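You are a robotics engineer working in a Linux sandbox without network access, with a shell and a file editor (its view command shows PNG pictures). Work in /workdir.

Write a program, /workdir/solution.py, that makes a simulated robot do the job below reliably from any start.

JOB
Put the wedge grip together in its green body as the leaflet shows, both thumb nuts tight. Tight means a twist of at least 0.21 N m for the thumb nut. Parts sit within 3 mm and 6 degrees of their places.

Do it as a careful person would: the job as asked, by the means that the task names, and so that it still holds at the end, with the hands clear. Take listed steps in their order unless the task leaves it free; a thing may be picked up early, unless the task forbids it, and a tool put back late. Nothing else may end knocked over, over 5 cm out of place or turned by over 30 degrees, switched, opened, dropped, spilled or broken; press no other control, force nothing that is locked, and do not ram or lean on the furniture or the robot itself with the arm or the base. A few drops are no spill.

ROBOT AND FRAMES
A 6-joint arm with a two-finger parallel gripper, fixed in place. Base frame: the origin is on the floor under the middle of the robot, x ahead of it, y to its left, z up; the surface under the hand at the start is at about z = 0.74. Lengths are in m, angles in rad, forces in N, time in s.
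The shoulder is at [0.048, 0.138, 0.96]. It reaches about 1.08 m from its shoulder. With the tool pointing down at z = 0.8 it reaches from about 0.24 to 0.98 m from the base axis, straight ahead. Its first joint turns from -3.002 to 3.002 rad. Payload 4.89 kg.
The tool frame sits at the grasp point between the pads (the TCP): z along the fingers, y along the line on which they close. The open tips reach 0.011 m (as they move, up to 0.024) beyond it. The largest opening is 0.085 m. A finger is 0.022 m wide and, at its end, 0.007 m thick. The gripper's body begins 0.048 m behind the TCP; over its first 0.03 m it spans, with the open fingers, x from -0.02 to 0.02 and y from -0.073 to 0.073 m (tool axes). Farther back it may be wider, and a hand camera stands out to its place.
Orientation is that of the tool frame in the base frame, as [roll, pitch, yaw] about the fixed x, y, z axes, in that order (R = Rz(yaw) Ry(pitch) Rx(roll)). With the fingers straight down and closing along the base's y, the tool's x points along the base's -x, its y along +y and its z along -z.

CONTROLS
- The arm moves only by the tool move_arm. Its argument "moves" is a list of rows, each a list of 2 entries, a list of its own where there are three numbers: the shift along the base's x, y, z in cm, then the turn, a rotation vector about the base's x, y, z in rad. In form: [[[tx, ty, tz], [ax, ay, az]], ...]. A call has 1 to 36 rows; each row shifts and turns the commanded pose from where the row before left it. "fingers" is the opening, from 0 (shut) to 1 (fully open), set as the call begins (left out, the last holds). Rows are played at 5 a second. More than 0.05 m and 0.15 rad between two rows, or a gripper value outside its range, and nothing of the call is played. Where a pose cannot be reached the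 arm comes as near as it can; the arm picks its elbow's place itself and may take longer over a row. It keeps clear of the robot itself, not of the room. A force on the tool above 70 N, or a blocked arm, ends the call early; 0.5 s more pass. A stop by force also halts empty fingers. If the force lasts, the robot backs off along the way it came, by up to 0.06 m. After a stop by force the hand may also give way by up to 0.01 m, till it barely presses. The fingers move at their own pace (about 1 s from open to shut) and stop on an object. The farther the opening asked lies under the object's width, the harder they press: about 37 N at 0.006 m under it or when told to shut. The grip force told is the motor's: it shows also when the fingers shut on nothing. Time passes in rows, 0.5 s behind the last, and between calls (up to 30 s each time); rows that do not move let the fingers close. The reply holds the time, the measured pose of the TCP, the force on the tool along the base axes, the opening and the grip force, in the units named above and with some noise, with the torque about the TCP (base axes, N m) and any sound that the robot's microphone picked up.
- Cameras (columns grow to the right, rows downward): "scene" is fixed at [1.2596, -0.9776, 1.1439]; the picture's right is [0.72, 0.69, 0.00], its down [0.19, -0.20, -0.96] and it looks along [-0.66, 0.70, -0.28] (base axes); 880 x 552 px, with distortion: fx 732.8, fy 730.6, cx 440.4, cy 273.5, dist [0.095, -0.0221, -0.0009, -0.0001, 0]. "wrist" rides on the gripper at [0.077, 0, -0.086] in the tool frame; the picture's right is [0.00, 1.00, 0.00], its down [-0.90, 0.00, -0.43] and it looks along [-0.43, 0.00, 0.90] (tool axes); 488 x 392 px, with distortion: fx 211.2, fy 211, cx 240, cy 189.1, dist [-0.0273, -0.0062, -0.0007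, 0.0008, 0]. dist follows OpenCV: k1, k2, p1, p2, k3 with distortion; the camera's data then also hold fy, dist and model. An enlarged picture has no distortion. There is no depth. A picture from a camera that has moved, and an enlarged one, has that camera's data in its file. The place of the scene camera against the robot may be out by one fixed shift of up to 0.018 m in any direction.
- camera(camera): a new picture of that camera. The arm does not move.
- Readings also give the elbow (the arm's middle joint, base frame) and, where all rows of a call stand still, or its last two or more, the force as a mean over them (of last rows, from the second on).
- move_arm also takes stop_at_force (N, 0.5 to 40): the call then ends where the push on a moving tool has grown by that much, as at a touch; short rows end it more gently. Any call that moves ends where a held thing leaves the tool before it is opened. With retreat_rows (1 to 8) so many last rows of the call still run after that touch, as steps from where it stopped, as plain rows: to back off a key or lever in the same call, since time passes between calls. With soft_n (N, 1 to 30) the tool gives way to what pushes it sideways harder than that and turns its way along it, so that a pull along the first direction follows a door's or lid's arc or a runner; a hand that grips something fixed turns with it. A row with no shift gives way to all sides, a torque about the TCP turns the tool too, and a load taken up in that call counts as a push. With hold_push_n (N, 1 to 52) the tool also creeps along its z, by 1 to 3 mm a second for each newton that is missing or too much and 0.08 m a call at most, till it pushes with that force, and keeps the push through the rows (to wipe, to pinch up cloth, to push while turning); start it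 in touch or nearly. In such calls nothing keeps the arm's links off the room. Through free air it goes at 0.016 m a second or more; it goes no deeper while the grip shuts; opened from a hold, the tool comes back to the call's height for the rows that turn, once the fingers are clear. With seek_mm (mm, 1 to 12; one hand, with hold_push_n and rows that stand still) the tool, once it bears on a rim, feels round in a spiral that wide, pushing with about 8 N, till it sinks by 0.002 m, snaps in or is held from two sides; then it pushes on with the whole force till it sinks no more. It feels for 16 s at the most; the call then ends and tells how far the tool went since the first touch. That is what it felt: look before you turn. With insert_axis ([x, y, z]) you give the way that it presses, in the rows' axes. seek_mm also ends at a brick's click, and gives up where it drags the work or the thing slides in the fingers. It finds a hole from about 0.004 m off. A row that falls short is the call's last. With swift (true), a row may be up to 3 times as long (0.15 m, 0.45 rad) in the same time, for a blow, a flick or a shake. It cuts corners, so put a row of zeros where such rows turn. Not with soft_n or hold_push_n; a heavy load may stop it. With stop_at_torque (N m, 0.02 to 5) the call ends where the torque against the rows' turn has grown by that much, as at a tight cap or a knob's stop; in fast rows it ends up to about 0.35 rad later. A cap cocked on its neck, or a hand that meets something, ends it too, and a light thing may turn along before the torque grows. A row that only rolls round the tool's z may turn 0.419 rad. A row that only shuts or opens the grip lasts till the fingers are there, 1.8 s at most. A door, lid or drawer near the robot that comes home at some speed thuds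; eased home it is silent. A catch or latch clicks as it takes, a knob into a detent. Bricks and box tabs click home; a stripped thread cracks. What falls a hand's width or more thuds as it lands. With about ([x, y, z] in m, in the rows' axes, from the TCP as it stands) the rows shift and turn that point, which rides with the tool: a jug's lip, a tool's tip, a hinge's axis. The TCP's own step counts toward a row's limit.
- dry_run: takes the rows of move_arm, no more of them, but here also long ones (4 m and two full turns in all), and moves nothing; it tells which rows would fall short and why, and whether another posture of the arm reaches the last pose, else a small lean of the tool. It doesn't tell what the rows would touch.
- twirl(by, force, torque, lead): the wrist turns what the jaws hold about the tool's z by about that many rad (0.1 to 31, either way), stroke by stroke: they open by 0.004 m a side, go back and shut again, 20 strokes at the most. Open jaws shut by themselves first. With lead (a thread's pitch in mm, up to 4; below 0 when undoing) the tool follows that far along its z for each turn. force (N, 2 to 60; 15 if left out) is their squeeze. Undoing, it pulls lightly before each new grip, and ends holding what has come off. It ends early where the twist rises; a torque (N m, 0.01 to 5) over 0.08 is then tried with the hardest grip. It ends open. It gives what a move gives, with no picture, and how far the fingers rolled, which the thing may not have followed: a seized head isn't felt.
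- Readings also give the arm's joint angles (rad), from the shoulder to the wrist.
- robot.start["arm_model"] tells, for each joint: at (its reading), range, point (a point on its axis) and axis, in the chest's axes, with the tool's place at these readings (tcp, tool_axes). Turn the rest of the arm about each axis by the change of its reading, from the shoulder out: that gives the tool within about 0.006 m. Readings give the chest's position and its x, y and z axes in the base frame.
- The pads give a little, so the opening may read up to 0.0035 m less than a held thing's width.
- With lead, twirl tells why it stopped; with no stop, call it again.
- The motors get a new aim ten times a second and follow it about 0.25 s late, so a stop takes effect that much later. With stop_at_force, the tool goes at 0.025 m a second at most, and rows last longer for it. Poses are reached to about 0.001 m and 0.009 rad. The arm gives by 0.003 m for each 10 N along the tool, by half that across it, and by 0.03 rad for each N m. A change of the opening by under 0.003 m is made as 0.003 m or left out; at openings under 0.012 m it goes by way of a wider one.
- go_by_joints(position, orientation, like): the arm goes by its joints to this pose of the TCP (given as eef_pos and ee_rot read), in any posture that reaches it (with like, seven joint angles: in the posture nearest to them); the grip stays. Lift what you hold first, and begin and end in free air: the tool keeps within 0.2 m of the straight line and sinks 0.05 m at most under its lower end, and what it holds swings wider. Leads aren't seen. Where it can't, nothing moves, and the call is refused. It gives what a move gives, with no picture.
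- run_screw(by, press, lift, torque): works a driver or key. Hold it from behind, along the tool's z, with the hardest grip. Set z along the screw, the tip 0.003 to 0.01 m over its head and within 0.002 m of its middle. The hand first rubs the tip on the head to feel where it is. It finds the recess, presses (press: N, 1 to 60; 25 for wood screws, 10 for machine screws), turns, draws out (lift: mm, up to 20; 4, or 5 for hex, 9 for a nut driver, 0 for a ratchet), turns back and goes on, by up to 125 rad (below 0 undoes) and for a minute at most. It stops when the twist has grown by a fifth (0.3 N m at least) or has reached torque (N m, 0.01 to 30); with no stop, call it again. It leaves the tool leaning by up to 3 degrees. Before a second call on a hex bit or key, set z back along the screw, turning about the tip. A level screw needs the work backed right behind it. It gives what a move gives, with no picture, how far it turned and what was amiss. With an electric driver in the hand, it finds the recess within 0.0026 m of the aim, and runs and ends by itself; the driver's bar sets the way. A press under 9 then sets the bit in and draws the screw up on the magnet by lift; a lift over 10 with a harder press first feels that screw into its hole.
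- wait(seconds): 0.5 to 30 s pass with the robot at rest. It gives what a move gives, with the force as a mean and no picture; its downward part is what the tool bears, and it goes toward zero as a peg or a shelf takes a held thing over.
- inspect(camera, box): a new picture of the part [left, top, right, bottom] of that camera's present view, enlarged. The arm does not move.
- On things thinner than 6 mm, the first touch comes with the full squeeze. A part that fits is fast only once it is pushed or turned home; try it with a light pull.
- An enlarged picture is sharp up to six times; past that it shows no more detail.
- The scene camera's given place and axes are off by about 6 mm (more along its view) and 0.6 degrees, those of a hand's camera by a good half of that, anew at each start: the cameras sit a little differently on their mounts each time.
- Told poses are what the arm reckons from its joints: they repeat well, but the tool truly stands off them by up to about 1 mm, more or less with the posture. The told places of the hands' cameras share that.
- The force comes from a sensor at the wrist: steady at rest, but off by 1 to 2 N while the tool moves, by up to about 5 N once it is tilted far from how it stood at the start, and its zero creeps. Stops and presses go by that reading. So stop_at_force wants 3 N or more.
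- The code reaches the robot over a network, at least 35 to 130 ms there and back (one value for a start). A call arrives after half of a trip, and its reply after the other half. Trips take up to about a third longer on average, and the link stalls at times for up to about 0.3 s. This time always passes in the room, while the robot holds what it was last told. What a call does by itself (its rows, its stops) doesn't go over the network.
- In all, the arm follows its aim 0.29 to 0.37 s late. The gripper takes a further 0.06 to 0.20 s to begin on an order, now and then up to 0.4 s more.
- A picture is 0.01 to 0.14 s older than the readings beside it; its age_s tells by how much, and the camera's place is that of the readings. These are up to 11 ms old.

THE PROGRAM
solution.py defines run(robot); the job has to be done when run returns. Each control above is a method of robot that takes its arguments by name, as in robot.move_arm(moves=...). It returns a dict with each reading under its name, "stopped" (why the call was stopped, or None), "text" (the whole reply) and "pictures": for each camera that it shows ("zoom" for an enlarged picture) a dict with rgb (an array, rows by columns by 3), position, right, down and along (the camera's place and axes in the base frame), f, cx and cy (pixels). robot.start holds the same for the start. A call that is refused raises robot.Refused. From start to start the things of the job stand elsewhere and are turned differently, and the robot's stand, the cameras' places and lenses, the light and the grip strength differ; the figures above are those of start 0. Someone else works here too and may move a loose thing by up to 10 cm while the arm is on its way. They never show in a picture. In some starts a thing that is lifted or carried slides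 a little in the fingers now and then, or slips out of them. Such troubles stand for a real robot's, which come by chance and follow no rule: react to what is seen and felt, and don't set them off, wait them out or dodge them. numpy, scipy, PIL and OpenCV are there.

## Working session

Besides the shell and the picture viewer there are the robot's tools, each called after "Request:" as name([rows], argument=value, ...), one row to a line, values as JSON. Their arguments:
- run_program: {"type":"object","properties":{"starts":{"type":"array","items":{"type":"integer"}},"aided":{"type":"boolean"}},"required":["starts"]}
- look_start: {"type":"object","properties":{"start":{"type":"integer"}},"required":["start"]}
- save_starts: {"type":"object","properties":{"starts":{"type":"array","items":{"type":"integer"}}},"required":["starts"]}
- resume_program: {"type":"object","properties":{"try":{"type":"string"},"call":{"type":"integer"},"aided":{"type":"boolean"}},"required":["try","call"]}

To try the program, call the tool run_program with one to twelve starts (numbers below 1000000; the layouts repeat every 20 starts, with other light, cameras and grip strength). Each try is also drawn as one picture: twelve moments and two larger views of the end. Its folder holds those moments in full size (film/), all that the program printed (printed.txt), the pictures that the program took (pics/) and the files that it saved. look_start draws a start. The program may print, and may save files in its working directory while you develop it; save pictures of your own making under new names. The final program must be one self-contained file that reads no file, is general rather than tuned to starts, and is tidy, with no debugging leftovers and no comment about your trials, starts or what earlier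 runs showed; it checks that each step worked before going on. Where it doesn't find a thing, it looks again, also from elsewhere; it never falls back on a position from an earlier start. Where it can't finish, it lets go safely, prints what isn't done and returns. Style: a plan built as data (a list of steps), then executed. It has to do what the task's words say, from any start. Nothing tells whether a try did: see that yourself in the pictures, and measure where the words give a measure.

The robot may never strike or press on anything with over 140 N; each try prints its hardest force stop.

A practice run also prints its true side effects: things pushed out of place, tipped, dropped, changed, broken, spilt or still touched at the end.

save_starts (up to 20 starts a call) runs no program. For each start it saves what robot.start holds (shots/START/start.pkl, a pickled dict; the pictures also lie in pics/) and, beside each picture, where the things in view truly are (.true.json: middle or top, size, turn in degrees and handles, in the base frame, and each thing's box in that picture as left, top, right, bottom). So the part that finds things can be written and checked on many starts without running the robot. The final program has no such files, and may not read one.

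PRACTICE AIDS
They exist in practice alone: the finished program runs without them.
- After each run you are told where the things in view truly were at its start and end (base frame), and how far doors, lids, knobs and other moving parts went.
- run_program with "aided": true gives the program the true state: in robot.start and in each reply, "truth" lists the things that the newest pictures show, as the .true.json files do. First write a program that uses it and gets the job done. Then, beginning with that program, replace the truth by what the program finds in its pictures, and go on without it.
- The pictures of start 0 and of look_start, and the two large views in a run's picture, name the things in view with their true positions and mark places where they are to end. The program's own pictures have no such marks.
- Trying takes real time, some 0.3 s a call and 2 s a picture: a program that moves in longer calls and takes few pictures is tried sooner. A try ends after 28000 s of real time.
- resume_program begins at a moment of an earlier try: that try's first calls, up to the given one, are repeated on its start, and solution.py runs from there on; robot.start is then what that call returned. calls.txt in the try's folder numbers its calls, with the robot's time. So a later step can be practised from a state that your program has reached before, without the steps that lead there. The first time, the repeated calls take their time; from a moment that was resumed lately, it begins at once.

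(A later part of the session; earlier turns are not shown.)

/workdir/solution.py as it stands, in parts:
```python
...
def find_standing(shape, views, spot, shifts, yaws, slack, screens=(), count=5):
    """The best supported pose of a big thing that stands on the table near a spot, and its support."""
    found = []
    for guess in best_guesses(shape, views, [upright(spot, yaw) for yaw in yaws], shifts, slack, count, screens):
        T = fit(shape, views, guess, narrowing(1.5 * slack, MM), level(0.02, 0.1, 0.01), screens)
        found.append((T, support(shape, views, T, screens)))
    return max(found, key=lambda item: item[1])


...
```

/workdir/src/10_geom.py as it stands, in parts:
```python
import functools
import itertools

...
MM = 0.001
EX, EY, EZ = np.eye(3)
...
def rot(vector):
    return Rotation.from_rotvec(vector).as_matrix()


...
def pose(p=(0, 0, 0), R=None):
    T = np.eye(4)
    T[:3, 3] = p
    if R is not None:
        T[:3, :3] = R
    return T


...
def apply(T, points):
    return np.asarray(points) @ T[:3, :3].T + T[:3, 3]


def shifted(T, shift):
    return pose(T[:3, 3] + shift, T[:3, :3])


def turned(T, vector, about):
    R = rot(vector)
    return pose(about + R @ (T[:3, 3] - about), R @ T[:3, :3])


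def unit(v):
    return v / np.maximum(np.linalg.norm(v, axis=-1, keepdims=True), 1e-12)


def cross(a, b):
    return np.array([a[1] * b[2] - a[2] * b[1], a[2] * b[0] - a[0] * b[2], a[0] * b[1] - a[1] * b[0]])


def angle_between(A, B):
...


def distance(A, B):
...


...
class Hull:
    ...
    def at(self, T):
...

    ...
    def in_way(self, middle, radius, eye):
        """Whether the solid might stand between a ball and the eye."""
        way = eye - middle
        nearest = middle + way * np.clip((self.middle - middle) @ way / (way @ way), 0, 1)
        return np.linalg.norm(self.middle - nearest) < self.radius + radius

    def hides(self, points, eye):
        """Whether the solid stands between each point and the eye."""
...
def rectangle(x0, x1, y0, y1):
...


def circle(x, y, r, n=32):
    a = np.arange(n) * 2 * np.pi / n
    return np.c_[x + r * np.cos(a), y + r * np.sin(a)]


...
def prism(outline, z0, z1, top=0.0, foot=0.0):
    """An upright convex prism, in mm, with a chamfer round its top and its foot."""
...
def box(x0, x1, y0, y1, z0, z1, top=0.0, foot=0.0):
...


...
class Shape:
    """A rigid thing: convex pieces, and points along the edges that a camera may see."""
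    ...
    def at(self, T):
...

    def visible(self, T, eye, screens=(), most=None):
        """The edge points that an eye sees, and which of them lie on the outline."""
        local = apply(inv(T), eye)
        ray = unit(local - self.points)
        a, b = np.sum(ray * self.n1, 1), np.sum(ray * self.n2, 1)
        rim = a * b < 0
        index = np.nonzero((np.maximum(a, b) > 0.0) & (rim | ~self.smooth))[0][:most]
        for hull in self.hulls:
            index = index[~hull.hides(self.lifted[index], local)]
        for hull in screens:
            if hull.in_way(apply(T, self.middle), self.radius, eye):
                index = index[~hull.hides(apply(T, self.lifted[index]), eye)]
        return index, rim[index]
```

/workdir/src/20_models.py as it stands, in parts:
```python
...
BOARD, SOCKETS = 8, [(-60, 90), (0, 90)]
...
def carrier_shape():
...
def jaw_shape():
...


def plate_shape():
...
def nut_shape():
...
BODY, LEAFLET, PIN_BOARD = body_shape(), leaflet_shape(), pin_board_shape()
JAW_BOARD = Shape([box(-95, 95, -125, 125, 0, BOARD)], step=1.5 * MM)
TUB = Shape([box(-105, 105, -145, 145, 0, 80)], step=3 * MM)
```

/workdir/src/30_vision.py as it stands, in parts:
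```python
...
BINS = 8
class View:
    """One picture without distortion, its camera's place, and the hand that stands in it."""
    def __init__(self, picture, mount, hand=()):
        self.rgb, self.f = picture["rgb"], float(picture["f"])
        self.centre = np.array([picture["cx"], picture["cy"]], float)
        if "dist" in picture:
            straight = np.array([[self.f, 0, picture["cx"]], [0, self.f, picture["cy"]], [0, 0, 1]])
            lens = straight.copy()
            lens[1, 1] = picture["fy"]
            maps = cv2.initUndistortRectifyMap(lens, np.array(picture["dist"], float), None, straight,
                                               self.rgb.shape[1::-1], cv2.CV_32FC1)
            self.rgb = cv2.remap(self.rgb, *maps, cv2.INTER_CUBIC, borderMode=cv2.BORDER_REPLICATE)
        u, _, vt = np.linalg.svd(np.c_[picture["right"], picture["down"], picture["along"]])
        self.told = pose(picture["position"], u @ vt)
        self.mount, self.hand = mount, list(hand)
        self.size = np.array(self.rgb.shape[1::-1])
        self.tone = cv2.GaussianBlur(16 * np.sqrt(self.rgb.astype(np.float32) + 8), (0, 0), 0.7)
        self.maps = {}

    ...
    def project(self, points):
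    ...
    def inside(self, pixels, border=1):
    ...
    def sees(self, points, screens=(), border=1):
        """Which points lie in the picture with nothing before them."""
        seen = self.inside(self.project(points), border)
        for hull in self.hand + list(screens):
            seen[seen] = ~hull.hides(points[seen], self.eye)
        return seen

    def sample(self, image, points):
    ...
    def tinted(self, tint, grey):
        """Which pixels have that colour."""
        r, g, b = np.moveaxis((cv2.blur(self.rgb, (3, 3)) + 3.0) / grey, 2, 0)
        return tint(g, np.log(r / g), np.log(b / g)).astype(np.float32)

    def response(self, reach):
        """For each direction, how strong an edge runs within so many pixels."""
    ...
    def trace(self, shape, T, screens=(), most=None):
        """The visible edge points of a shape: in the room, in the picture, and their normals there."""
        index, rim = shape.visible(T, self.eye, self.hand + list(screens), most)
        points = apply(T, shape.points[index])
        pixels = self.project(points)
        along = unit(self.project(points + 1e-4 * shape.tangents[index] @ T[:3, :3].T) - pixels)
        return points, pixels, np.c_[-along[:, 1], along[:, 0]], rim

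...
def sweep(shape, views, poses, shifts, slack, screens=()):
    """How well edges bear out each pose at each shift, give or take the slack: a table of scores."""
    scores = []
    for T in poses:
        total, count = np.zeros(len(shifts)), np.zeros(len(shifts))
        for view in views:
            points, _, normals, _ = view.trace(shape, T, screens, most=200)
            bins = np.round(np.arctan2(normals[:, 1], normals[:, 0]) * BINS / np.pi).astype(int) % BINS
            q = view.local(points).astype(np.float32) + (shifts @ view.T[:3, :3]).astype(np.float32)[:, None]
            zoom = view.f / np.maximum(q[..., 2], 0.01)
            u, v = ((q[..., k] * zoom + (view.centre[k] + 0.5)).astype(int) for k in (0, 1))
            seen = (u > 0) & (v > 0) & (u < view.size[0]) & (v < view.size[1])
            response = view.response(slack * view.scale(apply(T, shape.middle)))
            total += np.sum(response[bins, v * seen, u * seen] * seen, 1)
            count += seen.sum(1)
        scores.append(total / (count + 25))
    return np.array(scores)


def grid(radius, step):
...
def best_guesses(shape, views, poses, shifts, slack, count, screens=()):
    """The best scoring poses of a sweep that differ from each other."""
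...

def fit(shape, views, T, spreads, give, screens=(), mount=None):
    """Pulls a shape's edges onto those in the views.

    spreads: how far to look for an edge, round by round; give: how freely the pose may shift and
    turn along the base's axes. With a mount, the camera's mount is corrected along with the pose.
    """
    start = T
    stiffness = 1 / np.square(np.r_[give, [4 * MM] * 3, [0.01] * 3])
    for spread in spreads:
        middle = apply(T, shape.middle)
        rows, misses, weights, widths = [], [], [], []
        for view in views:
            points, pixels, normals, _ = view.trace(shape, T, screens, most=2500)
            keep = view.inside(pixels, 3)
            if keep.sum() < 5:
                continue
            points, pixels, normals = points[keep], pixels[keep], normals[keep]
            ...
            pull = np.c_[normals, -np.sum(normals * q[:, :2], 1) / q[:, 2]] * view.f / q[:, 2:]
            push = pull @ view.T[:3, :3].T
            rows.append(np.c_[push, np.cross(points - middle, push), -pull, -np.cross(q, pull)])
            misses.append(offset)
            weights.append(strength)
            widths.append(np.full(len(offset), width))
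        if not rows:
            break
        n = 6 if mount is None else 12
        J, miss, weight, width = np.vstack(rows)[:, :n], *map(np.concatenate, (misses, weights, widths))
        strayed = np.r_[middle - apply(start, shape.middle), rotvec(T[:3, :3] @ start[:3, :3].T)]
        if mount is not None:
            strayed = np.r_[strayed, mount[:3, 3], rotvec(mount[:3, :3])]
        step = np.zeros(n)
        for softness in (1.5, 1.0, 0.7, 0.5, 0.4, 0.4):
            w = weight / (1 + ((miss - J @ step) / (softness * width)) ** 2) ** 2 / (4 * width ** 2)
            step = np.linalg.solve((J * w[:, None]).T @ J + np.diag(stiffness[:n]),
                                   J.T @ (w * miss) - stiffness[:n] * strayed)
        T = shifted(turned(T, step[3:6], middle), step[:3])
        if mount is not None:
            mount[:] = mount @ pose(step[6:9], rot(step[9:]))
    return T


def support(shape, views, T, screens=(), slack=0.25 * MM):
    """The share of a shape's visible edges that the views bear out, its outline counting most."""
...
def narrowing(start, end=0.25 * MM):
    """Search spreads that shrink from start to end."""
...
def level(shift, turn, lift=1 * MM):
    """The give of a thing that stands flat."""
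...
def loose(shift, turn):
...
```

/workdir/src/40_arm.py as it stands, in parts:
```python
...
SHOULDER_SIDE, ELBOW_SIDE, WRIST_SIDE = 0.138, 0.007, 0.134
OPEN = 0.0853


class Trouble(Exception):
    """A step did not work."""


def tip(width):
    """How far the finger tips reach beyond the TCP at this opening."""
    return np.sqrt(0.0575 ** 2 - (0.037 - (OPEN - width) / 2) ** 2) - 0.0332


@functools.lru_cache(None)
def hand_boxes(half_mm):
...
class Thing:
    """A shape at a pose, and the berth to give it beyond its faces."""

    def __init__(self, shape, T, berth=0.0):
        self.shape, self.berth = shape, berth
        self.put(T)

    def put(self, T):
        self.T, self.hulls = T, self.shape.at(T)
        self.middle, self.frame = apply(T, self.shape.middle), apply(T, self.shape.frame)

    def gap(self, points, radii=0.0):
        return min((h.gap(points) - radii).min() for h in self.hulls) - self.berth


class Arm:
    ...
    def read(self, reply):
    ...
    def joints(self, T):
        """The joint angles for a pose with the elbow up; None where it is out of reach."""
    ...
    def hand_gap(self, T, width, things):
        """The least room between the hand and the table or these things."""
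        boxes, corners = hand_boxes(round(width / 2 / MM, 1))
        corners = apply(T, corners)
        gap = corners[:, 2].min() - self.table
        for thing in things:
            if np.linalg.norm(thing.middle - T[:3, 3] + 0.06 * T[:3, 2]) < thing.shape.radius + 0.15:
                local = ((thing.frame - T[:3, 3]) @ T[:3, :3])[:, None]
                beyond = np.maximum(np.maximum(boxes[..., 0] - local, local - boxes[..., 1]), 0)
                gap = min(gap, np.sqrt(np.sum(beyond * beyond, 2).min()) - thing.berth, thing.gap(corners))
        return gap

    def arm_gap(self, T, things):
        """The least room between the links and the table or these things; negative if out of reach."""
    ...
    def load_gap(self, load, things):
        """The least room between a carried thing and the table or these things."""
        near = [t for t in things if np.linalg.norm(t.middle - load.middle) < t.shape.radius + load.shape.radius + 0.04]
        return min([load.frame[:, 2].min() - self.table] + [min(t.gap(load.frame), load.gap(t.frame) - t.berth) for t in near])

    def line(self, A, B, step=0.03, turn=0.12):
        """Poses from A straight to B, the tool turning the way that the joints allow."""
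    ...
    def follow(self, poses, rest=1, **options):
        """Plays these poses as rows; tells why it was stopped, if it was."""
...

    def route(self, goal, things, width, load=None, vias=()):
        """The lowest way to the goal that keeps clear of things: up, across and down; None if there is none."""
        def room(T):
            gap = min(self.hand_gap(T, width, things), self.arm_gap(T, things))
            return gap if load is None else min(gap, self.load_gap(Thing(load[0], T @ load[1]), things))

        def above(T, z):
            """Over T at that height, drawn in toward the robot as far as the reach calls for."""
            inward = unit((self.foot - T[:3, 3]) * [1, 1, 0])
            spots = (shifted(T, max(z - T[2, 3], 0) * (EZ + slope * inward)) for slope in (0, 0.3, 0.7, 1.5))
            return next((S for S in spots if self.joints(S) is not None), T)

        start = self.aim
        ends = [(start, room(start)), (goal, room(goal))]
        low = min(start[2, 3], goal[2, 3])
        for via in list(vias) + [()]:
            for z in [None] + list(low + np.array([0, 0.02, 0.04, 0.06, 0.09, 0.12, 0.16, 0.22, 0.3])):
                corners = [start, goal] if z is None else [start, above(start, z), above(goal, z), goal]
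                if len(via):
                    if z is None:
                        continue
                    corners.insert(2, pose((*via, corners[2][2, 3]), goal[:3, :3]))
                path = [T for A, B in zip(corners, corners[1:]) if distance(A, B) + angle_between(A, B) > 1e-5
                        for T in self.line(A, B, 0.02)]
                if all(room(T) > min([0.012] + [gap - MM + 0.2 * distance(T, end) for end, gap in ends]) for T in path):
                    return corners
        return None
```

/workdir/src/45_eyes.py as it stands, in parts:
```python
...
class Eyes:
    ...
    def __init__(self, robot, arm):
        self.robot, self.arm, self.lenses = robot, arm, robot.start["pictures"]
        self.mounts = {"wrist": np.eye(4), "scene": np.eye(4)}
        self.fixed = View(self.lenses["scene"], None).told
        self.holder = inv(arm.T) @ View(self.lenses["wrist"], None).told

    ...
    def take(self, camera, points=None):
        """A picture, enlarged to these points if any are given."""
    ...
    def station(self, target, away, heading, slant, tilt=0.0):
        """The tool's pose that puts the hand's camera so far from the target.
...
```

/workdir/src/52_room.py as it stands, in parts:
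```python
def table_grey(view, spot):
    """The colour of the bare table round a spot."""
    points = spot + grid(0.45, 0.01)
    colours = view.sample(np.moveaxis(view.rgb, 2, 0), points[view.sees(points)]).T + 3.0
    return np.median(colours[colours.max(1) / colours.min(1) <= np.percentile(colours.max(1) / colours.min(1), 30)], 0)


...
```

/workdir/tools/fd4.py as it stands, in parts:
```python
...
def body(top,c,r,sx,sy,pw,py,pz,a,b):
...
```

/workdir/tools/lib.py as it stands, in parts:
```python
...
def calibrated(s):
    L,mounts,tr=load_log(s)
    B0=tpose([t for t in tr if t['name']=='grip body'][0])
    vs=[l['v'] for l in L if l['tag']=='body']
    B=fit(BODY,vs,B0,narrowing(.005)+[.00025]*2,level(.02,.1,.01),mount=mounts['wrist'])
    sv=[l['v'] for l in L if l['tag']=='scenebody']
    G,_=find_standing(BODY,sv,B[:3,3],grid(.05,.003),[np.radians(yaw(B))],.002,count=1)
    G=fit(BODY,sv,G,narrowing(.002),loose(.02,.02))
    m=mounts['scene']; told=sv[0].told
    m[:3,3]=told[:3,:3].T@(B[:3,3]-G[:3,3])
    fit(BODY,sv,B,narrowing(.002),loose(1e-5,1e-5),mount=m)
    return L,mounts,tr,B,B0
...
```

```bash
cd /workdir; rm src/52_room.py; python - <<'E'
p='/workdir/src/30_vision.py'; s=open(p).read()
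s=s.replace('''def fit(shape, views, T, spreads, give, screens=(), mount=None):''','''def fit(shape, views, T, spreads, give, screens=(), axes=np.eye(3), mount=None):''')
s=s.replace('''    turn along the base's axes. With a mount, the camera's mount is corrected along with the pose.
    """
    start = T
    stiffness = 1 / np.square(np.r_[give, [4 * MM] * 3, [0.01] * 3])
''','''    turn along the axes. With a mount, the camera's mount is corrected along with the pose.
    """
    start, n = T, 6 if mount is None else 12
    frame = np.kron(np.eye(4), axes)
    stiffness = (frame / np.square(np.r_[give, [5 * MM] * 3, [0.01] * 3]) @ frame.T)[:n, :n]
''')
s=s.replace("        n = 6 if mount is None else 12\n        J,","        J,")
s=s.replace('''            step = np.linalg.solve((J * w[:, None]).T @ J + np.diag(stiffness[:n]),
                                   J.T @ (w * miss) - stiffness[:n] * strayed)''','''            step = np.linalg.solve((J * w[:, None]).T @ J + stiffness, J.T @ (w * miss) - stiffness @ strayed)''')
s=s.replace('''        r, g, b = np.moveaxis((cv2.blur(self.rgb, (3, 3)) + 3.0) / grey, 2, 0)
        return tint(g, np.log(r / g), np.log(b / g)).astype(np.float32)''','''        if tint not in self.maps:
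            r, g, b = np.moveaxis((cv2.blur(self.rgb, (3, 3)) + 3.0) / grey, 2, 0)
            self.maps[tint] = tint(g, np.log(r / g), np.log(b / g)).astype(np.float32)
        return self.maps[tint]''')
s=s.replace('''        for hull in self.hand + list(screens):
            seen[seen] = ~hull.hides(points[seen], self.eye)
        return seen''','''        middle = points.mean(0)
        radius = np.linalg.norm(points - middle, axis=1).max()
        for hull in self.hand + list(screens):
            if hull.in_way(middle, radius, self.eye):
                seen[seen] = ~hull.hides(points[seen], self.eye)
        return seen''')
s=s.replace('''        index, rim = shape.visible(T, self.eye, self.hand + list(screens), most)
''','''        index, rim = shape.visible(T, self.eye, self.hand + list(screens), most)
''')
s=s.replace('''    scores = []
    for T in poses:
        total, count = np.zeros(len(shifts)), np.zeros(len(shifts))
        for view in views:
            points, _, normals, _ = view.trace(shape, T, screens, most=200)
''','''    scores, middle = [], apply(poses[0], shape.middle)
    screens = [h for h in screens if any(h.in_way(middle, 1.5 * shape.radius, view.eye) for view in views)]
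    for T in poses:
        total, count = np.zeros(len(shifts)), np.zeros(len(shifts))
        for view in views:
            points, _, normals, _ = view.trace(shape, T, screens, most=200)
''')
open(p,'w').write(s)

p='/workdir/src/10_geom.py'; s=open(p).read()
s=s.replace('''        nearest = middle + way * np.clip((self.middle - middle) @ way / (way @ way), 0, 1)
        return np.linalg.norm(self.middle - nearest) < self.radius + radius
''','''        off = self.middle - middle
        off = off - way * min(max(off @ way / (way @ way), 0), 1)
        return off @ off < (self.radius + radius) ** 2
''')
s=s.replace('''        for hull in screens:
            if hull.in_way(apply(T, self.middle), self.radius, eye):''','''        middle = apply(T, self.middle)
        for hull in screens:
            if hull.in_way(middle, self.radius, eye):''')
open(p,'w').write(s)

p='/workdir/src/20_models.py'; s=open(p).read()
s+='''RACK = box(-75, -25, -109, 20, 0, BOARD + 10)
WASHING = Shape([prism(rectangle(-105, 105, -145, 145), 80, 155, 40)], step=4 * MM)
'''
open(p,'w').write(s)

p='/workdir/src/40_arm.py'; s=open(p).read()
s=s.replace('''    """A shape at a pose, and the berth to give it beyond its faces."""

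    def __init__(self, shape, T, berth=0.0):
        self.shape, self.berth = shape, berth
        self.put(T)
''','''    """A shape at a pose, and the berth to give it beyond its faces; a soft one may be brushed at need."""

    def __init__(self, shape, T, berth=0.0, soft=False):
        self.shape, self.berth, self.least = shape, berth, 2 * MM if soft else -np.inf
        self.put(T)
''')
s=s.replace("        return min((h.gap(points) - radii).min() for h in self.hulls) - self.berth\n","        return max(min((h.gap(points) - radii).min() for h in self.hulls) - self.berth, self.least)\n")
s=s.replace("gap = min(gap, np.sqrt(np.sum(beyond * beyond, 2).min()) - thing.berth, thing.gap(corners))","apart = np.sqrt(np.sum(beyond * beyond, 2).min()) - thing.berth\n                gap = min(gap, max(apart, thing.least), thing.gap(corners))")
s=s.replace("        return min([load.frame[:, 2].min() - self.table] + [min(t.gap(load.frame), load.gap(t.frame) - t.berth) for t in near])","        return min([load.frame[:, 2].min() - self.table]\n                   + [min(t.gap(load.frame), max(load.gap(t.frame) - t.berth, t.least)) for t in near])")
a=s.index("    def route(")
s=s[:a]+'''    def route(self, goal, things, width, load=None, floor=0.0):
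        """The lowest way to the goal that keeps clear of things: up, across and down; None if there is none.

        load: the shape that is carried, and its pose in the tool's frame; floor: the least height
        at which the tool goes across, unless the goal is near.
        """
        def room(T):
            gap = min(self.hand_gap(T, width, things), self.arm_gap(T, things))
            return gap if load is None else min(gap, self.load_gap(Thing(load[0], T @ load[1]), things))

        def above(T, z):
            """Over T at that height, drawn in toward the robot as far as the reach calls for."""
            rise, inward = max(z - T[2, 3], 0), unit((self.foot - T[:3, 3]) * [1, 1, 0])
            spots = (shifted(T, rise * (EZ + slope * inward)) for slope in (0, 0.3, 0.7, 1.5))
            return next((S for S in spots if self.joints(S) is not None), T)

        start = self.aim
        ends = [(start, room(start)), (goal, room(goal))]
        near = distance(start, goal) < 0.05 and angle_between(start, goal) < 0.3
        low = max(min(start[2, 3], goal[2, 3]), 0 if near else floor)
        for z in low + np.array([0, 0.02, 0.04, 0.06, 0.09, 0.12, 0.16, 0.22, 0.3]):
            first, last = above(start, z), above(goal, z)
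            halfway = self.line(first, last)
            halfway = halfway[(len(halfway) - 1) // 2]
            outward = unit((halfway[:3, 3] - self.foot) * [1, 1, 0])
            for bow in (0, 0.07, -0.07):
                corners = [start, first] + [shifted(halfway, bow * outward)] * (bow != 0) + [last, goal]
                path = [T for A, B in zip(corners, corners[1:]) for T in self.line(A, B, 0.015)]
                if all(room(T) > min([0.012] + [gap - MM + 0.2 * distance(T, end) for end, gap in ends]) for T in path):
                    return corners
        return None

    def travel(self, corners, step):
        poses = [T for A, B in zip(corners, corners[1:]) if distance(A, B) + angle_between(A, B) > 1e-5
                 for T in self.line(A, B, step, 0.14)]
        return self.follow(poses)
'''
open(p,'w').write(s)

p='/workdir/src/25_kinds.py'; s=open(p).read()
s=s.replace('''    ups: the directions that may point up while it lies at rest, the working one first;
''','''    ups: the directions that may point up while it lies at rest, the likelier ones first;
''')
open(p,'w').write(s)
E
cat > src/50_find.py <<'E'


# ---------------------------------------------------------------- finding things

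SURE = 0.6


def upright(spot, yaw):
    return pose(spot, rot(yaw * EZ))


def yaw_of(T):
    return np.arctan2(T[1, 0], T[0, 0])


def block(T, half):
    """The corners of a box round a pose."""
    return apply(T, np.array(list(itertools.product((-1, 1), repeat=3))) * half)


def green_tint(light, red, blue):
    return (red < -0.17) & (blue < 0.02)


def cloth_tint(light, red, blue):
    return (blue < -0.5) & (red < 0.22)


def find_standing(shape, views, spot, shifts, yaws, slack, screens=(), lift=0.01):
    """The best supported pose of a big thing that stands on the table near a spot, and its support."""
    found = []
    for guess in best_guesses(shape, views, [upright(spot, yaw) for yaw in yaws], shifts, slack, 5, screens):
        T = fit(shape, views, guess, narrowing(1.5 * slack, MM), level(0.02, 0.1, lift), screens)
        found.append((T, support(shape, views, T, screens, 0.5 * MM)))
    return max(found, key=lambda item: item[1])


def find_body(view, table):
    """The body's pose from one view, and its support."""
    spots = np.array([0.6, 0, table]) + grid(0.8, 0.008)
    spots = spots[view.sees(spots + 0.02 * EZ)]
    green = cv2.blur(view.tinted(green_tint, np.median(view.rgb, (0, 1))), (31, 31))
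    spots = spots[view.sample(green, spots + 0.02 * EZ) > 0.25]
    if not len(spots):
        return None, 0.0
    return find_standing(BODY, [view], spots.mean(0), spots - spots.mean(0), np.radians(np.arange(0, 360, 7.5)), 0.005)


def table_grey(view, spot):
    """The colour of the bare table round a spot."""
    points = spot + grid(0.45, 0.01)
    colours = view.sample(np.moveaxis(view.rgb, 2, 0), points[view.sees(points)]).T + 3.0
    gaudy = colours.max(1) / colours.min(1)
    return np.median(colours[gaudy <= np.percentile(gaudy, 30)], 0)


def best_views(views, point, screens, most=3):
    """The sharpest views that show a point, each from a place of its own."""
    chosen, ring = [], point + grid(0.025, 0.008)
    for view in sorted(views, key=lambda v: -v.scale(point)):
        if len(chosen) < most and view.inside(view.project(ring), 3).all() and view.sees(ring, screens).mean() > 0.4 \
                and all(np.linalg.norm(view.eye - v.eye) > 0.02 for v in chosen):
            chosen.append(view)
    return chosen


class Part(Thing):
    """A part of the grip, and the views that last showed it."""

    def __init__(self, kind, T, berth=2 * MM):
        super().__init__(kind.shape, T, berth)
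        self.kind, self.seat, self.views = kind, None, []


class Room:
    """What stands where, and the looking that finds it out."""

    def __init__(self, arm, eyes):
        self.arm, self.eyes = arm, eyes
        self.body = self.leaflet = self.grey = None
        self.boards, self.clutter, self.parts, self.refuted = {}, {}, [], []

    def things(self, *but):
        known = [self.body, self.leaflet, *self.boards.values(), *self.clutter.values(), *self.parts]
        return [thing for thing in known if thing is not None and thing not in but]

    def screens(self, *but):
        return [hull for thing in self.things(*but) if thing.least < 0 for hull in thing.hulls]

    def floor(self, spots):
        """The spots, each at the height of what a part would rest on there."""
        slabs = [board.hulls[0] for board in self.boards.values()]
        slabs += [RACK.at(board.T) for board in self.boards.values() if board.shape is PIN_BOARD]
        spots = np.c_[spots[:, :2], np.full(len(spots), self.arm.table)]
        for slab in slabs:
            top = slab.corners[:, 2].max()
            spots[slab.gap(np.c_[spots[:, :2], np.full(len(spots), top - 2 * MM)]) < 0, 2] = top
        return spots

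    # ------------------------------------------------------------ going and looking

    def go(self, goal, held=None, grip=None):
        """Goes to a pose by a clear way, with a part in the hand or without."""
        load = None if held is None else (held.shape, grip)
        hang = 0.025 if held is None else np.linalg.norm(apply(grip, held.shape.corners), axis=1).max()
        corners = self.arm.route(goal, self.things(held), self.arm.width, load, self.arm.table + 0.065 + hang)
        if corners is None:
            raise Trouble("there is no clear way for the arm")
        stopped = self.arm.travel(corners, 0.045 if held is None else 0.03)
        if stopped:
            raise Trouble(f"the arm was stopped on its way ({stopped})")

    def stand(self, target, away, others=(), tilts=(0, 0.35, -0.2), but=None):
        """Brings the hand's camera to where it sees the target, from another side than the other views."""
        things, screens, here = self.things(), self.screens(but), self.arm.joints(self.arm.aim)
        ring, stations = target + 0.01 * EZ + grid(0.02, 0.01), []
        for heading, slant, tilt in itertools.product(np.arange(0, 6.28, 0.393), (0.1, 0.3, 0.5), tilts):
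            T = self.eyes.station(target, away, heading, slant, tilt)
            q, eye = self.arm.joints(T), self.eyes.place("wrist", T)[:3, 3]
            if q is not None:
                ray = unit(eye - target)
                alike = sum(max(0, 0.7 - np.arccos(min(ray @ unit(v.eye - target), 1))) for v in others)
                hidden = np.any([h.hides(ring, eye) for h in screens if h.in_way(target, 0.03, eye)] + [[False] * len(ring)], 0)
                swing = 0 if here is None else np.abs(q - here).max()
                stations.append((4 * alike + 4 * hidden.mean() + 0.25 * swing + 0.5 * abs(slant - tilt - 0.3), T))
        for _, T in sorted(stations, key=lambda item: item[0]):
            if min(self.arm.hand_gap(T, self.arm.width, things), self.arm.arm_gap(T, things)) > 0.02:
                return self.go(T)
        raise Trouble("the camera cannot be brought into view")

    def shoot(self, spot, half):
        """From where the hand stands: the whole view, and enlarged ones that cover a square round a spot."""
        count = 2 if half > 0.18 else 1
        axes = upright(spot, yaw_of(self.arm.T))
        tiles = [block(axes @ pose((x, y, 0.02)), [half / count + 0.02] * 2 + [0.02])
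                 for x, y in itertools.product((np.arange(count) - (count - 1) / 2) * half, repeat=2)]
        return [self.eyes.take("wrist")] + [self.eyes.take("wrist", tile) for tile in tiles]

    # ------------------------------------------------------------ the body and what stands round it

    def find_fixtures(self, views, rough):
        """Finds the leaflet and the tub, which stand behind the body and beside it."""
        B, berth = self.body.T, 0.02 if rough else 0.001
        yaws = yaw_of(B) + np.radians(np.arange(-24, 25, 4))
        for name, shape, place in (("leaflet", LEAFLET, (0, 0.25, 0)), ("tub", TUB, (0.48, 0.05, 0))):
            T, score = find_standing(shape, views, apply(B, place), grid(0.15, 0.008), yaws, 0.007, self.body.hulls,
                                     0.01 if rough else 0.001)
            T[2, 3] = self.arm.table
            if score > 0.3 and shape is LEAFLET:
                self.leaflet = Thing(shape, T, berth)
            elif score > 0.3:
                self.clutter.update(tub=Thing(shape, T, berth + 0.004), washing=Thing(WASHING, T, soft=True))

    def true_cameras(self):
        """Finds the body, and by it how the two cameras sit on their mounts."""
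        for camera in ("scene", "wrist", "scene", "wrist", "scene", "wrist"):
            view = self.eyes.take(camera)
            B, score = find_body(view, self.arm.table)
            if score > 0.5:
                break
            if camera == "wrist":
                swung = turned(self.arm.aim, -0.6 * np.sign(self.arm.aim[1, 3]) * EZ, self.arm.foot)
                self.arm.follow(self.arm.line(self.arm.aim, pose((*swung[:2, 3], self.arm.table + 0.35), swung[:3, :3])))
        else:
            raise Trouble("the green body is not to be seen")
        self.body = Thing(BODY, B, 0.02)
        self.find_fixtures([view], rough=True)
        self.body.put(shifted(B, (self.arm.table - B[2, 3]) * EZ))
        top, views = self.body.T @ pose((0, 0, 0.035)), []
        for away, tilt in ((0.28, 0), (0.22, 0.45), (0.28, 0), (0.22, 0.45)):
            self.stand(top[:3, 3], away, views, (tilt,), self.body)
            views.append(self.eyes.take("wrist", block(top, [0.12, 0.075, 0.035])))
        B, _ = find_standing(BODY, views, self.body.T[:3, 3], grid(0.04, 0.003), [yaw_of(B)], 0.004)
        B = fit(BODY, views, B, narrowing(0.005) + [0.25 * MM] * 2, level(0.02, 0.1, 0.01), mount=self.eyes.mounts["wrist"])
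        if min(support(BODY, [view], B) for view in views) < 0.45:
            raise Trouble("the hand's camera does not bear out where the body stands")
        self.body, self.arm.table = Thing(BODY, B), B[2, 3]
        return views

    def true_scene_camera(self):
        view, mount = self.eyes.take("scene", block(self.body.T @ pose((0, 0, 0.035)), [0.13, 0.08, 0.05])), self.eyes.mounts["scene"]
        B = self.body.T
        seen, _ = find_standing(BODY, [view], B[:3, 3], grid(0.05, 0.003), [yaw_of(B)], 0.002, lift=0.02)
        mount[:3, 3] += view.told[:3, :3].T @ (B[:3, 3] - seen[:3, 3])
        fit(BODY, [view], B, narrowing(0.002), loose(1e-5, 1e-5), mount=mount)
        self.eyes.scene_true = support(BODY, [view], B) > 0.55

    def find_boards(self, views):
        B, screens = self.body.T, self.body.hulls + (self.leaflet.hulls if self.leaflet else [])
        for shape, side in ((JAW_BOARD, -1), (PIN_BOARD, 1)):
            spot = apply(B, (0.255 * side, 0, 0))
            wide = best_views([v for v in views if v.whole], spot, screens)
            T, score = find_standing(shape, wide, spot, grid(0.13, 0.007), yaw_of(B) + np.radians(np.arange(-90, 90, 4)),
                                     0.006, screens, 0.001)
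            if score > 0.45:
                self.boards[side] = Thing(shape, fit(shape, views, T, narrowing(0.002), level(0.01, 0.05, 1e-4), screens), 0.5 * MM)

    def find_cloth(self, views):
        """A heap of cloth is kept as a soft thing round what shows its colour."""
        spots = self.body.T[:3, 3] + 0.03 * EZ + grid(0.8, 0.01)
        votes = np.zeros(len(spots))
        for view in (v for v in views if v.whole):
            shown = view.sample(cv2.blur(view.tinted(cloth_tint, self.grey), (15, 15)), spots) > 0.6
            votes += view.sees(spots, self.screens()) * np.where(shown, 1, -0.7)
        spots = spots[votes > 0.2]
        if len(spots) > 30:
            spots = spots[np.linalg.norm(spots - np.median(spots, 0), axis=1) < 0.12]
        if len(spots) > 30:
            rim = circle(0, 0, np.sqrt(len(spots) * 100 / np.pi) + 30, 12)
            self.clutter["cloth"] = Thing(Shape([prism(rim, 0, 100, 30)], step=4 * MM), pose(spots.mean(0) - 0.03 * EZ), soft=True)

    # ------------------------------------------------------------ the loose parts

    def judge(self, kind, views, T, screens):
        """How well the views bear out a part at this pose, by its edges and its colour."""
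        shares = [0.0]
        for view in views:
            inner = apply(T, 0.75 * (kind.shape.frame - kind.shape.middle) + kind.shape.middle)
            inner = inner[view.sees(inner, screens)]
            if len(inner) > 10:
                shares.append(view.sample(view.tinted(kind.tint, self.grey), inner).mean())
        return support(kind.shape, views, T, screens, 0.4 * MM) - 0.4 * max(0, 0.5 - max(shares))

    def locate(self, kind, views, spot, radius, ups, screens):
        """The best pose of a part that rests near a spot, flat or aslant, and its score."""
        def best_of(poses, give, count):
            guesses = best_guesses(kind.shape, views, poses, grid(radius, 2 * MM), 2 * MM, count, screens)
            fits = [fit(kind.shape, views, T, narrowing(3 * MM, 0.4 * MM), give, screens) for T in guesses]
            return [(self.judge(kind, views, T, screens), T) for T in fits]

        heights = np.unique(self.floor(spot + grid(kind.shape.radius, 0.005))[:, 2])
        lies = [R for up in ups for R in kind.lies(up)]
        found = [item for z in heights for item in
                 best_of([kind.resting(R, np.r_[spot[:2], z]) for R in lies], level(0.01, 0.3, 0.7 * MM), 4)]
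        if max(score for score, _ in found) < (0.8 if len(heights) > 1 else SURE):
            slants = [rot(0.22 * rot(a * EZ) @ EX) for a in np.arange(6) * np.pi / 3]
            aslant = best_of([kind.resting(S @ R, np.r_[spot[:2], heights[0]]) for R in lies for S in slants],
                             [0.01, 0.01, 0.003, 0.2, 0.2, 0.3], 8)
            found += [(score - 0.04, T) for score, T in aslant]
        return max(found, key=lambda item: item[0])

    def likely_spots(self, kind, views, spots, up, screens):
        """The spots that show the kind's colour, and corners round them."""
        height = np.ptp(kind.shape.corners @ up)
        points, likely = spots + 0.8 * height * EZ, np.zeros(len(spots), bool)
        for view in views:
            scale = view.f / max(view.eye[2] - self.arm.table, 0.1)
            tint = cv2.blur(view.tinted(kind.tint, self.grey), (int(0.35 * kind.shape.radius * scale) | 1,) * 2)
            edges = view.response(0.8 * kind.shape.radius * scale)
            busy = np.minimum(edges, np.roll(edges, BINS // 2, 0)).max(0) + (kind in (PUSHER, PLATE))
            here = (view.sample(tint, points) > 0.45) & (view.sample(busy, points) > 0.25)
            if here.any():
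                here[here] = view.sees(points[here], screens)
            likely |= here
        return spots[likely]

    def detect(self, kind, views, spots, ups, wanted):
        """Adds the parts of a kind that the views show at these spots, up to the number wanted."""
        screens, spots = self.screens(), self.floor(spots)
        solid = [h for thing in self.things(*self.boards.values()) if thing.least < 0 for h in thing.hulls]
        spots = spots[np.min([h.gap(spots + 5 * MM * EZ) for h in solid], 0) > 3 * MM]
        for other, place in self.refuted:
            if other is kind:
                spots = spots[np.linalg.norm(spots[:, :2] - place[:2], axis=1) > 0.012]
        leads = []
        for up in ups:
            likely = self.likely_spots(kind, views, spots, up, screens)
            cells = np.floor(likely / [0.07, 0.07, 0.004])
            for cell in np.unique(cells, axis=0):
                group = likely[np.all(cells == cell, 1)]
                middle = group.mean(0)
                seeing = best_views(views, middle + 0.02 * EZ, screens, 2)
                if seeing:
                    scores = sweep(kind.shape, seeing, [kind.resting(R, middle) for R in kind.lies(up)],
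                                   group - middle, 3 * MM, screens).max(0)
                    leads.append((scores.max(), group[scores.argmax()]))
        tried, found = [], []
        for _, spot in sorted(leads, key=lambda lead: -lead[0]):
            if len(tried) == wanted + 4 or sum(score > 0.75 for score, _ in found) == wanted:
                break
            seeing = best_views(views, spot + 0.02 * EZ, screens)
            if seeing and all(np.linalg.norm(spot - other) > 0.015 for other in tried) \
                    and all(part.gap(spot[None] + 5 * MM * EZ) > 0 for _, part in found):
                tried.append(spot)
                score, T = self.locate(kind, seeing, spot, 0.012, ups, screens)
                found.append((score, Part(kind, T)))
        for score, part in sorted(found, key=lambda item: -item[0]):
            if wanted and score > SURE - 0.05 and all(other.gap(part.frame) > -7 * MM and other.gap(part.middle[None]) > 0
                                                      for other in self.parts):
                self.parts.append(part)
                wanted -= 1

    def missing(self, kind):
        return kind.count - sum(part.kind is kind for part in self.parts)

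    def survey(self, views=(), wanted=KINDS):
        """Looks over the table, again and from other sides, till all parts of the wanted kinds are found."""
        self.parts = [part for part in self.parts if part.seat is not None]
        B, views, taken = self.body.T, list(views), {}
        areas = [((0.25, 0), 0.14, 0.3), ((0, 0.06), 0.15, 0.32), ((-0.3, 0.02), 0.27, 0.4)]
        wider = [((0.3, 0), 0.22, 0.36), ((0, -0.2), 0.25, 0.38), ((0, 0.1), 0.22, 0.36), ((-0.35, 0), 0.33, 0.45)]
        for round_ in range(3):
            for (x, y), half, away in wider if round_ else areas:
                spot = apply(B, (x, y, 0))
                for _ in range(1 if round_ else 2):
                    self.stand(spot, away, taken.setdefault(round(x * 3), []))
                    shots = self.shoot(spot, half)
                    taken[round(x * 3)].append(shots[0])
                    views += shots
            if self.grey is None:
                self.true_scene_camera()
                wholes = [v for v in views if v.whole]
                self.grey = np.median([table_grey(view, B[:3, 3]) for view in wholes], 0)
                self.find_fixtures(wholes + [self.eyes.take("scene")], rough=False)
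            self.find_boards(views)
            self.find_cloth(views)
            spots = apply(B, (-0.08, 0, 0)) + grid(0.62, 0.004)
            spots = spots[np.abs((spots - B[:3, 3]) @ B[:3, 1]) < 0.38]
            for kind in KINDS:
                if kind is PIN and 1 in self.boards and self.missing(kind):
                    sockets = apply(self.boards[1].T, np.c_[SOCKETS, [0, 0]] * MM)
                    self.detect(kind, views, np.vstack([s + grid(0.004, 0.002) for s in sockets]), [EZ], self.missing(kind))
                if self.missing(kind) and (round_ or kind is not PIN):
                    self.detect(kind, views, spots, kind.ups if round_ else kind.ups[:kind.usual], self.missing(kind))
            if not any(self.missing(kind) for kind in wanted):
                return

    def examine(self, part, views):
        """Finds a part anew in these views; whether it is where it was thought to be."""
        screens = self.screens(part)
        T = fit(part.shape, views, part.T, narrowing(2 * MM), [0.005, 0.005, 0.002, 0.05, 0.05, 0.1], screens)
        score = self.judge(part.kind, views, T, screens)
        if score < 0.75:
            other = self.locate(part.kind, views, part.middle, 0.016, part.kind.ups, screens)
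            if other[0] > score + 0.02:
                score, T = other[0], fit(part.shape, views, other[1], narrowing(MM), loose(0.003, 0.05), screens)
        if min(score, self.judge(part.kind, views[-1:], T, screens) + 0.08) < SURE - 0.05:
            return False
        part.put(T)
        part.views, part.berth = views, 0.0
        return True

    def close_view(self, part):
        return self.eyes.take("wrist", block(pose(part.middle), [0.7 * part.shape.radius + 0.014] * 2 + [0.02]))

    def search(self, kind, spot, views=()):
        """Looks round a spot, then everywhere, for a part that is no longer where it was."""
        spot, views = np.r_[spot[:2], self.arm.table], list(views)
        for _ in range(2):
            self.stand(spot, 0.3, views)
            views += self.shoot(spot, 0.15)
        for part in [p for p in self.parts if p.seat is None]:
            seeing = best_views(views, part.middle, self.screens(part))
            if seeing and self.judge(part.kind, seeing, fit(part.shape, seeing, part.T, narrowing(2 * MM, 0.4 * MM),
                                                            loose(0.003, 0.05), self.screens(part)), self.screens(part)) < 0.45:
                self.parts.remove(part)
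        for other in sorted(KINDS, key=lambda k: k is not kind):
            if self.missing(other):
                self.detect(other, views, spot + grid(0.2, 0.003), other.ups, self.missing(other))
        if self.missing(kind):
            self.survey(wanted=[kind])
E
python - <<'E'
p='/workdir/src/30_vision.py'; s=open(p).read()
s=s.replace('''        if "dist" in picture:''','''        self.whole = "dist" in picture
        if self.whole:''')
open(p,'w').write(s)
p='/workdir/src/45_eyes.py'; s=open(p).read()
s=s.replace('''        self.fixed = View(''','''        self.scene_true = False
        self.fixed = View(''')
open(p,'w').write(s)
E
cat > src/25_kinds.py <<'E'


Grasp = collections.namedtuple("Grasp", "pose width cost")


def grasps(point, ahead, across, width, cost=0.0):
    """The two grasps, in a part's frame, with the middle of the finger tips at a point; in mm."""
    return [Grasp(pose(np.array(point) * MM - tip(width * MM) * ahead, np.c_[cross(y, ahead), y, ahead]), width * MM, cost)
            for y in (across, -across)]


class Kind:
    """A kind of loose part.

    turns, flip: so many turns about z, and a half turn about this axis, leave it the same;
    ups: the directions that may point up while it rests, of which the first few are usual;
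    tint: its colour, by brightness and by red and blue against green, all beside the table's;
    holds: the grasps with which it can be seated;
    pinches: other ways to take it, as the line of closing and the box between two faces, in mm.
    """

    def __init__(self, name, count, shape, turns, flip, ups, usual, tint, holds, pinches):
        self.name, self.count, self.shape, self.ups, self.usual = name, count, shape, ups, usual
        self.tint, self.holds, self.pinches = tint, holds, pinches
        self.same = [rot(2 * np.pi * k / turns * EZ) for k in range(turns)]
        if flip is not None:
            self.same += [R @ rot(np.pi * flip) for R in self.same]

    def resting(self, R, spot):
        """The pose, turned by R, with the middle over a spot and the lowest corner at its height."""
        middle = R @ self.shape.middle
        return pose(spot - [middle[0], middle[1], (self.shape.corners @ R[2]).min()], R)

    def lies(self, up):
        """The turns about the vertical that look different with this side up."""
        R = Rotation.align_vectors([EZ], [up])[0].as_matrix()
        span = 2 * np.pi / sum(np.allclose(S @ up, up) for S in self.same)
        return [rot(yaw * EZ) @ R for yaw in np.linspace(0, span, int(span * self.shape.radius / 0.009) + 1, endpoint=False)]

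    def likest(self, T, other):
        """Of the poses that look the same as T, the one nearest to the other."""
        return min((T @ pose(R=S) for S in self.same), key=lambda same: angle_between(same, other))

    @functools.cached_property
    def pinch_grasps(self):
        """Grasps from all round each pinch, the dearer the less the pads cover and the more off its middle."""
        found = []
        for across, bounds in self.pinches:
            bounds = np.reshape(bounds, (3, 2))
            middle, width = bounds.mean(1), np.ptp(bounds, axis=1) @ across
            face = np.array(list(itertools.product(*([m] if a else np.arange(b[0] + 0.5, b[1])
                                                     for m, a, b in zip(middle, across, bounds)))))
            for angle, depth, aside in itertools.product(np.arange(24) * np.pi / 12, range(-14, 15, 2), (0, -5, 5, -10, 10)):
                ahead = rot(angle * across) @ np.roll(across, 1)
                side = cross(across, ahead)
                point = middle + depth * ahead + aside * side
                behind = (point - face) @ ahead
                under = face[(behind > 0) & (behind < 36) & (np.abs((face - point) @ side) < 11)]
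                if len(under) >= 45 and behind.max() < 45:
                    found += grasps(point, ahead, across, width, 80 / len(under) + np.linalg.norm(under.mean(0) - middle) / 30)
        return found


def carrier_holds():
    """Across the wedge with one pad flat on it, clear of the groove's mouth; from either face."""
    normal = unit(np.array([60, -15.1, 0]))
    edge = np.array([-15.9, 11.5, 0])
    width = (np.array([6.4, -30, 0]) - edge) @ normal
    middle = edge + width / 2 * normal - 11 * cross(EZ, normal)
    return [g for up in (EZ, -EZ) for g in grasps(middle + 8.5 * up, -up, normal, width)]


def grey_tint(light, red, blue):
    return (np.abs(red - 0.04) < 0.14) & (np.abs(blue) < 0.17) & (light > 0.55)


PUSHER = Kind("pusher block", 1, Shape([box(-53, 53, -10.5, 10.5, -17, 17, 1, 1)], step=MM), 2, EX, [EZ, EY], 2,
              lambda light, red, blue: (red > 0.3) & (blue > -0.7),
              [g for x in (0, -12, 12) for g in grasps((x, 0, 8.5), -EZ, EY, 21, abs(x) / 20)],
              [(EY, (-20, 20, -10.5, 10.5, -17, 17)), (EZ, (-20, 20, -10.5, 10.5, -17, 17))])
CARRIER = Kind("jaw carrier", 2, carrier_shape(), 1, None, [EZ, -EZ, EX, unit(np.array([-60, 15.1, 0])), -EY, EY], 2,
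               grey_tint, carrier_holds(),
               [(EY, (-15.9, 6.4, -30, 30, -17, 17)), (EZ, (-9.5, 12, -15, 25, -17, 17))])
JAW = Kind("toothed jaw", 2, jaw_shape(), 1, EX, [EZ, EX, -EX, EY], 3,
           lambda light, red, blue: (np.abs(red - 0.04) < 0.2) & (np.abs(blue - 0.04) < 0.2) & (light < 0.7),
           [g for x in (-4.6, -0.6, -8.6) for g in grasps((x, 0, 11.8), -EZ, EY, 40, abs(x + 4.6) / 20)]
           + grasps((-1.4, 0, 11.8), -EZ, EX, 15.6, 0.3),
           [(EY, (-9.2, 0, -20, 20, -19.5, 19.5)), (EZ, (-9.2, 6.4, -12, 12, -19.5, 19.5)),
            (EX, (-9.2, 6.4, -11, 11, -19.5, 19.5))])
PIN = Kind("guide pin", 2, Shape([prism(circle(0, 0, 5, 24), -25, 25, 1.15, 1.15)], step=0.6 * MM), 24, EX, [EZ, EX], 1,
           grey_tint, grasps((4, 0, 11), -EZ, EY, 10), [(EY, (-4, 4, -5, 5, -25, 25))])
PLATE = Kind("keeper plate", 2, plate_shape(), 1, EX, [EZ], 1,
             lambda light, red, blue: (red < -0.1) & (blue > 0.12),
             [g for x in (27, 17, 37) for g in grasps((x, 0, -1.7), -EZ, EY, 44, abs(x - 27) / 20)],
             [(EY, (-8, 62, -22, 22, -2.5, 2.5)), (EX, (-8, 62, -22, 22, -2.5, 2.5)), (EZ, (-8, 62, -22, 22, -2.5, 2.5))])
NUT = Kind("thumb nut", 2, nut_shape(), 12, None, [EZ, -EZ, EX], 1,
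           lambda light, red, blue: (blue < -0.6) | (light > 1.7) & (red < 0.1),
           grasps((0, 0, -1.5), -EZ, EY, 29),
           [(EY, (-6, 6, -14.5, 14.5, -1.5, 10.5)), (EZ, (-7, 7, -7, 7, -10.5, 10.5))])
KINDS = [PLATE, NUT, PIN, PUSHER, JAW, CARRIER]
E
python - <<'E'
p='/workdir/src/10_geom.py'; s=open(p).read()
s=s.replace("import functools\n","import collections\nimport functools\n")
s=s.replace('''    a = np.arange(n) * 2 * np.pi / n''','''    a = (np.arange(n) + 0.5) * 2 * np.pi / n''')
open(p,'w').write(s)
p='/workdir/src/40_arm.py'; s=open(p).read()
a=s.index("def tip("); b=s.index("@functools.lru_cache")
tipdef=s[a:b]; s=s[:a]+s[b:]; s=s.replace("OPEN = 0.0853\n","")
open(p,'w').write(s)
p='/workdir/src/20_models.py'; s=open(p).read()
s+="\nOPEN = 0.0853\n\n\n"+tipdef.rstrip()+"\n"
open(p,'w').write(s)
E
sed -i 's/^    G,_=find_standing(BODY,sv,B\[:3,3\],grid(.05,.003),\[np.radians(yaw(B))\],.002,count=1)/    G,_=find_standing(BODY,sv,B[:3,3],grid(.05,.003),[np.radians(yaw(B))],.002)/' tools/lib.py
python - <<'E'
exec(open('/workdir/tools/lib.py').read())
for k in KINDS:
    t=time.time(); print(k.name,len(k.pinch_grasps),len(k.holds),[len(k.lies(u)) for u in k.ups],len(k.shape.frame),round(time.time()-t,2))
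E
```

```text
keeper plate 7566 6 [29] 224 0.38
thumb nut 4024 2 [2, 2, 13] 292 0.17
guide pin 2636 2 [1, 9] 320 0.11
pusher block 6844 6 [20, 20] 256 0.29
toothed jaw 8468 8 [20, 10, 10, 20] 236 0.35
jaw carrier 6422 4 [28, 28, 28, 28, 28, 28] 264 0.27
```

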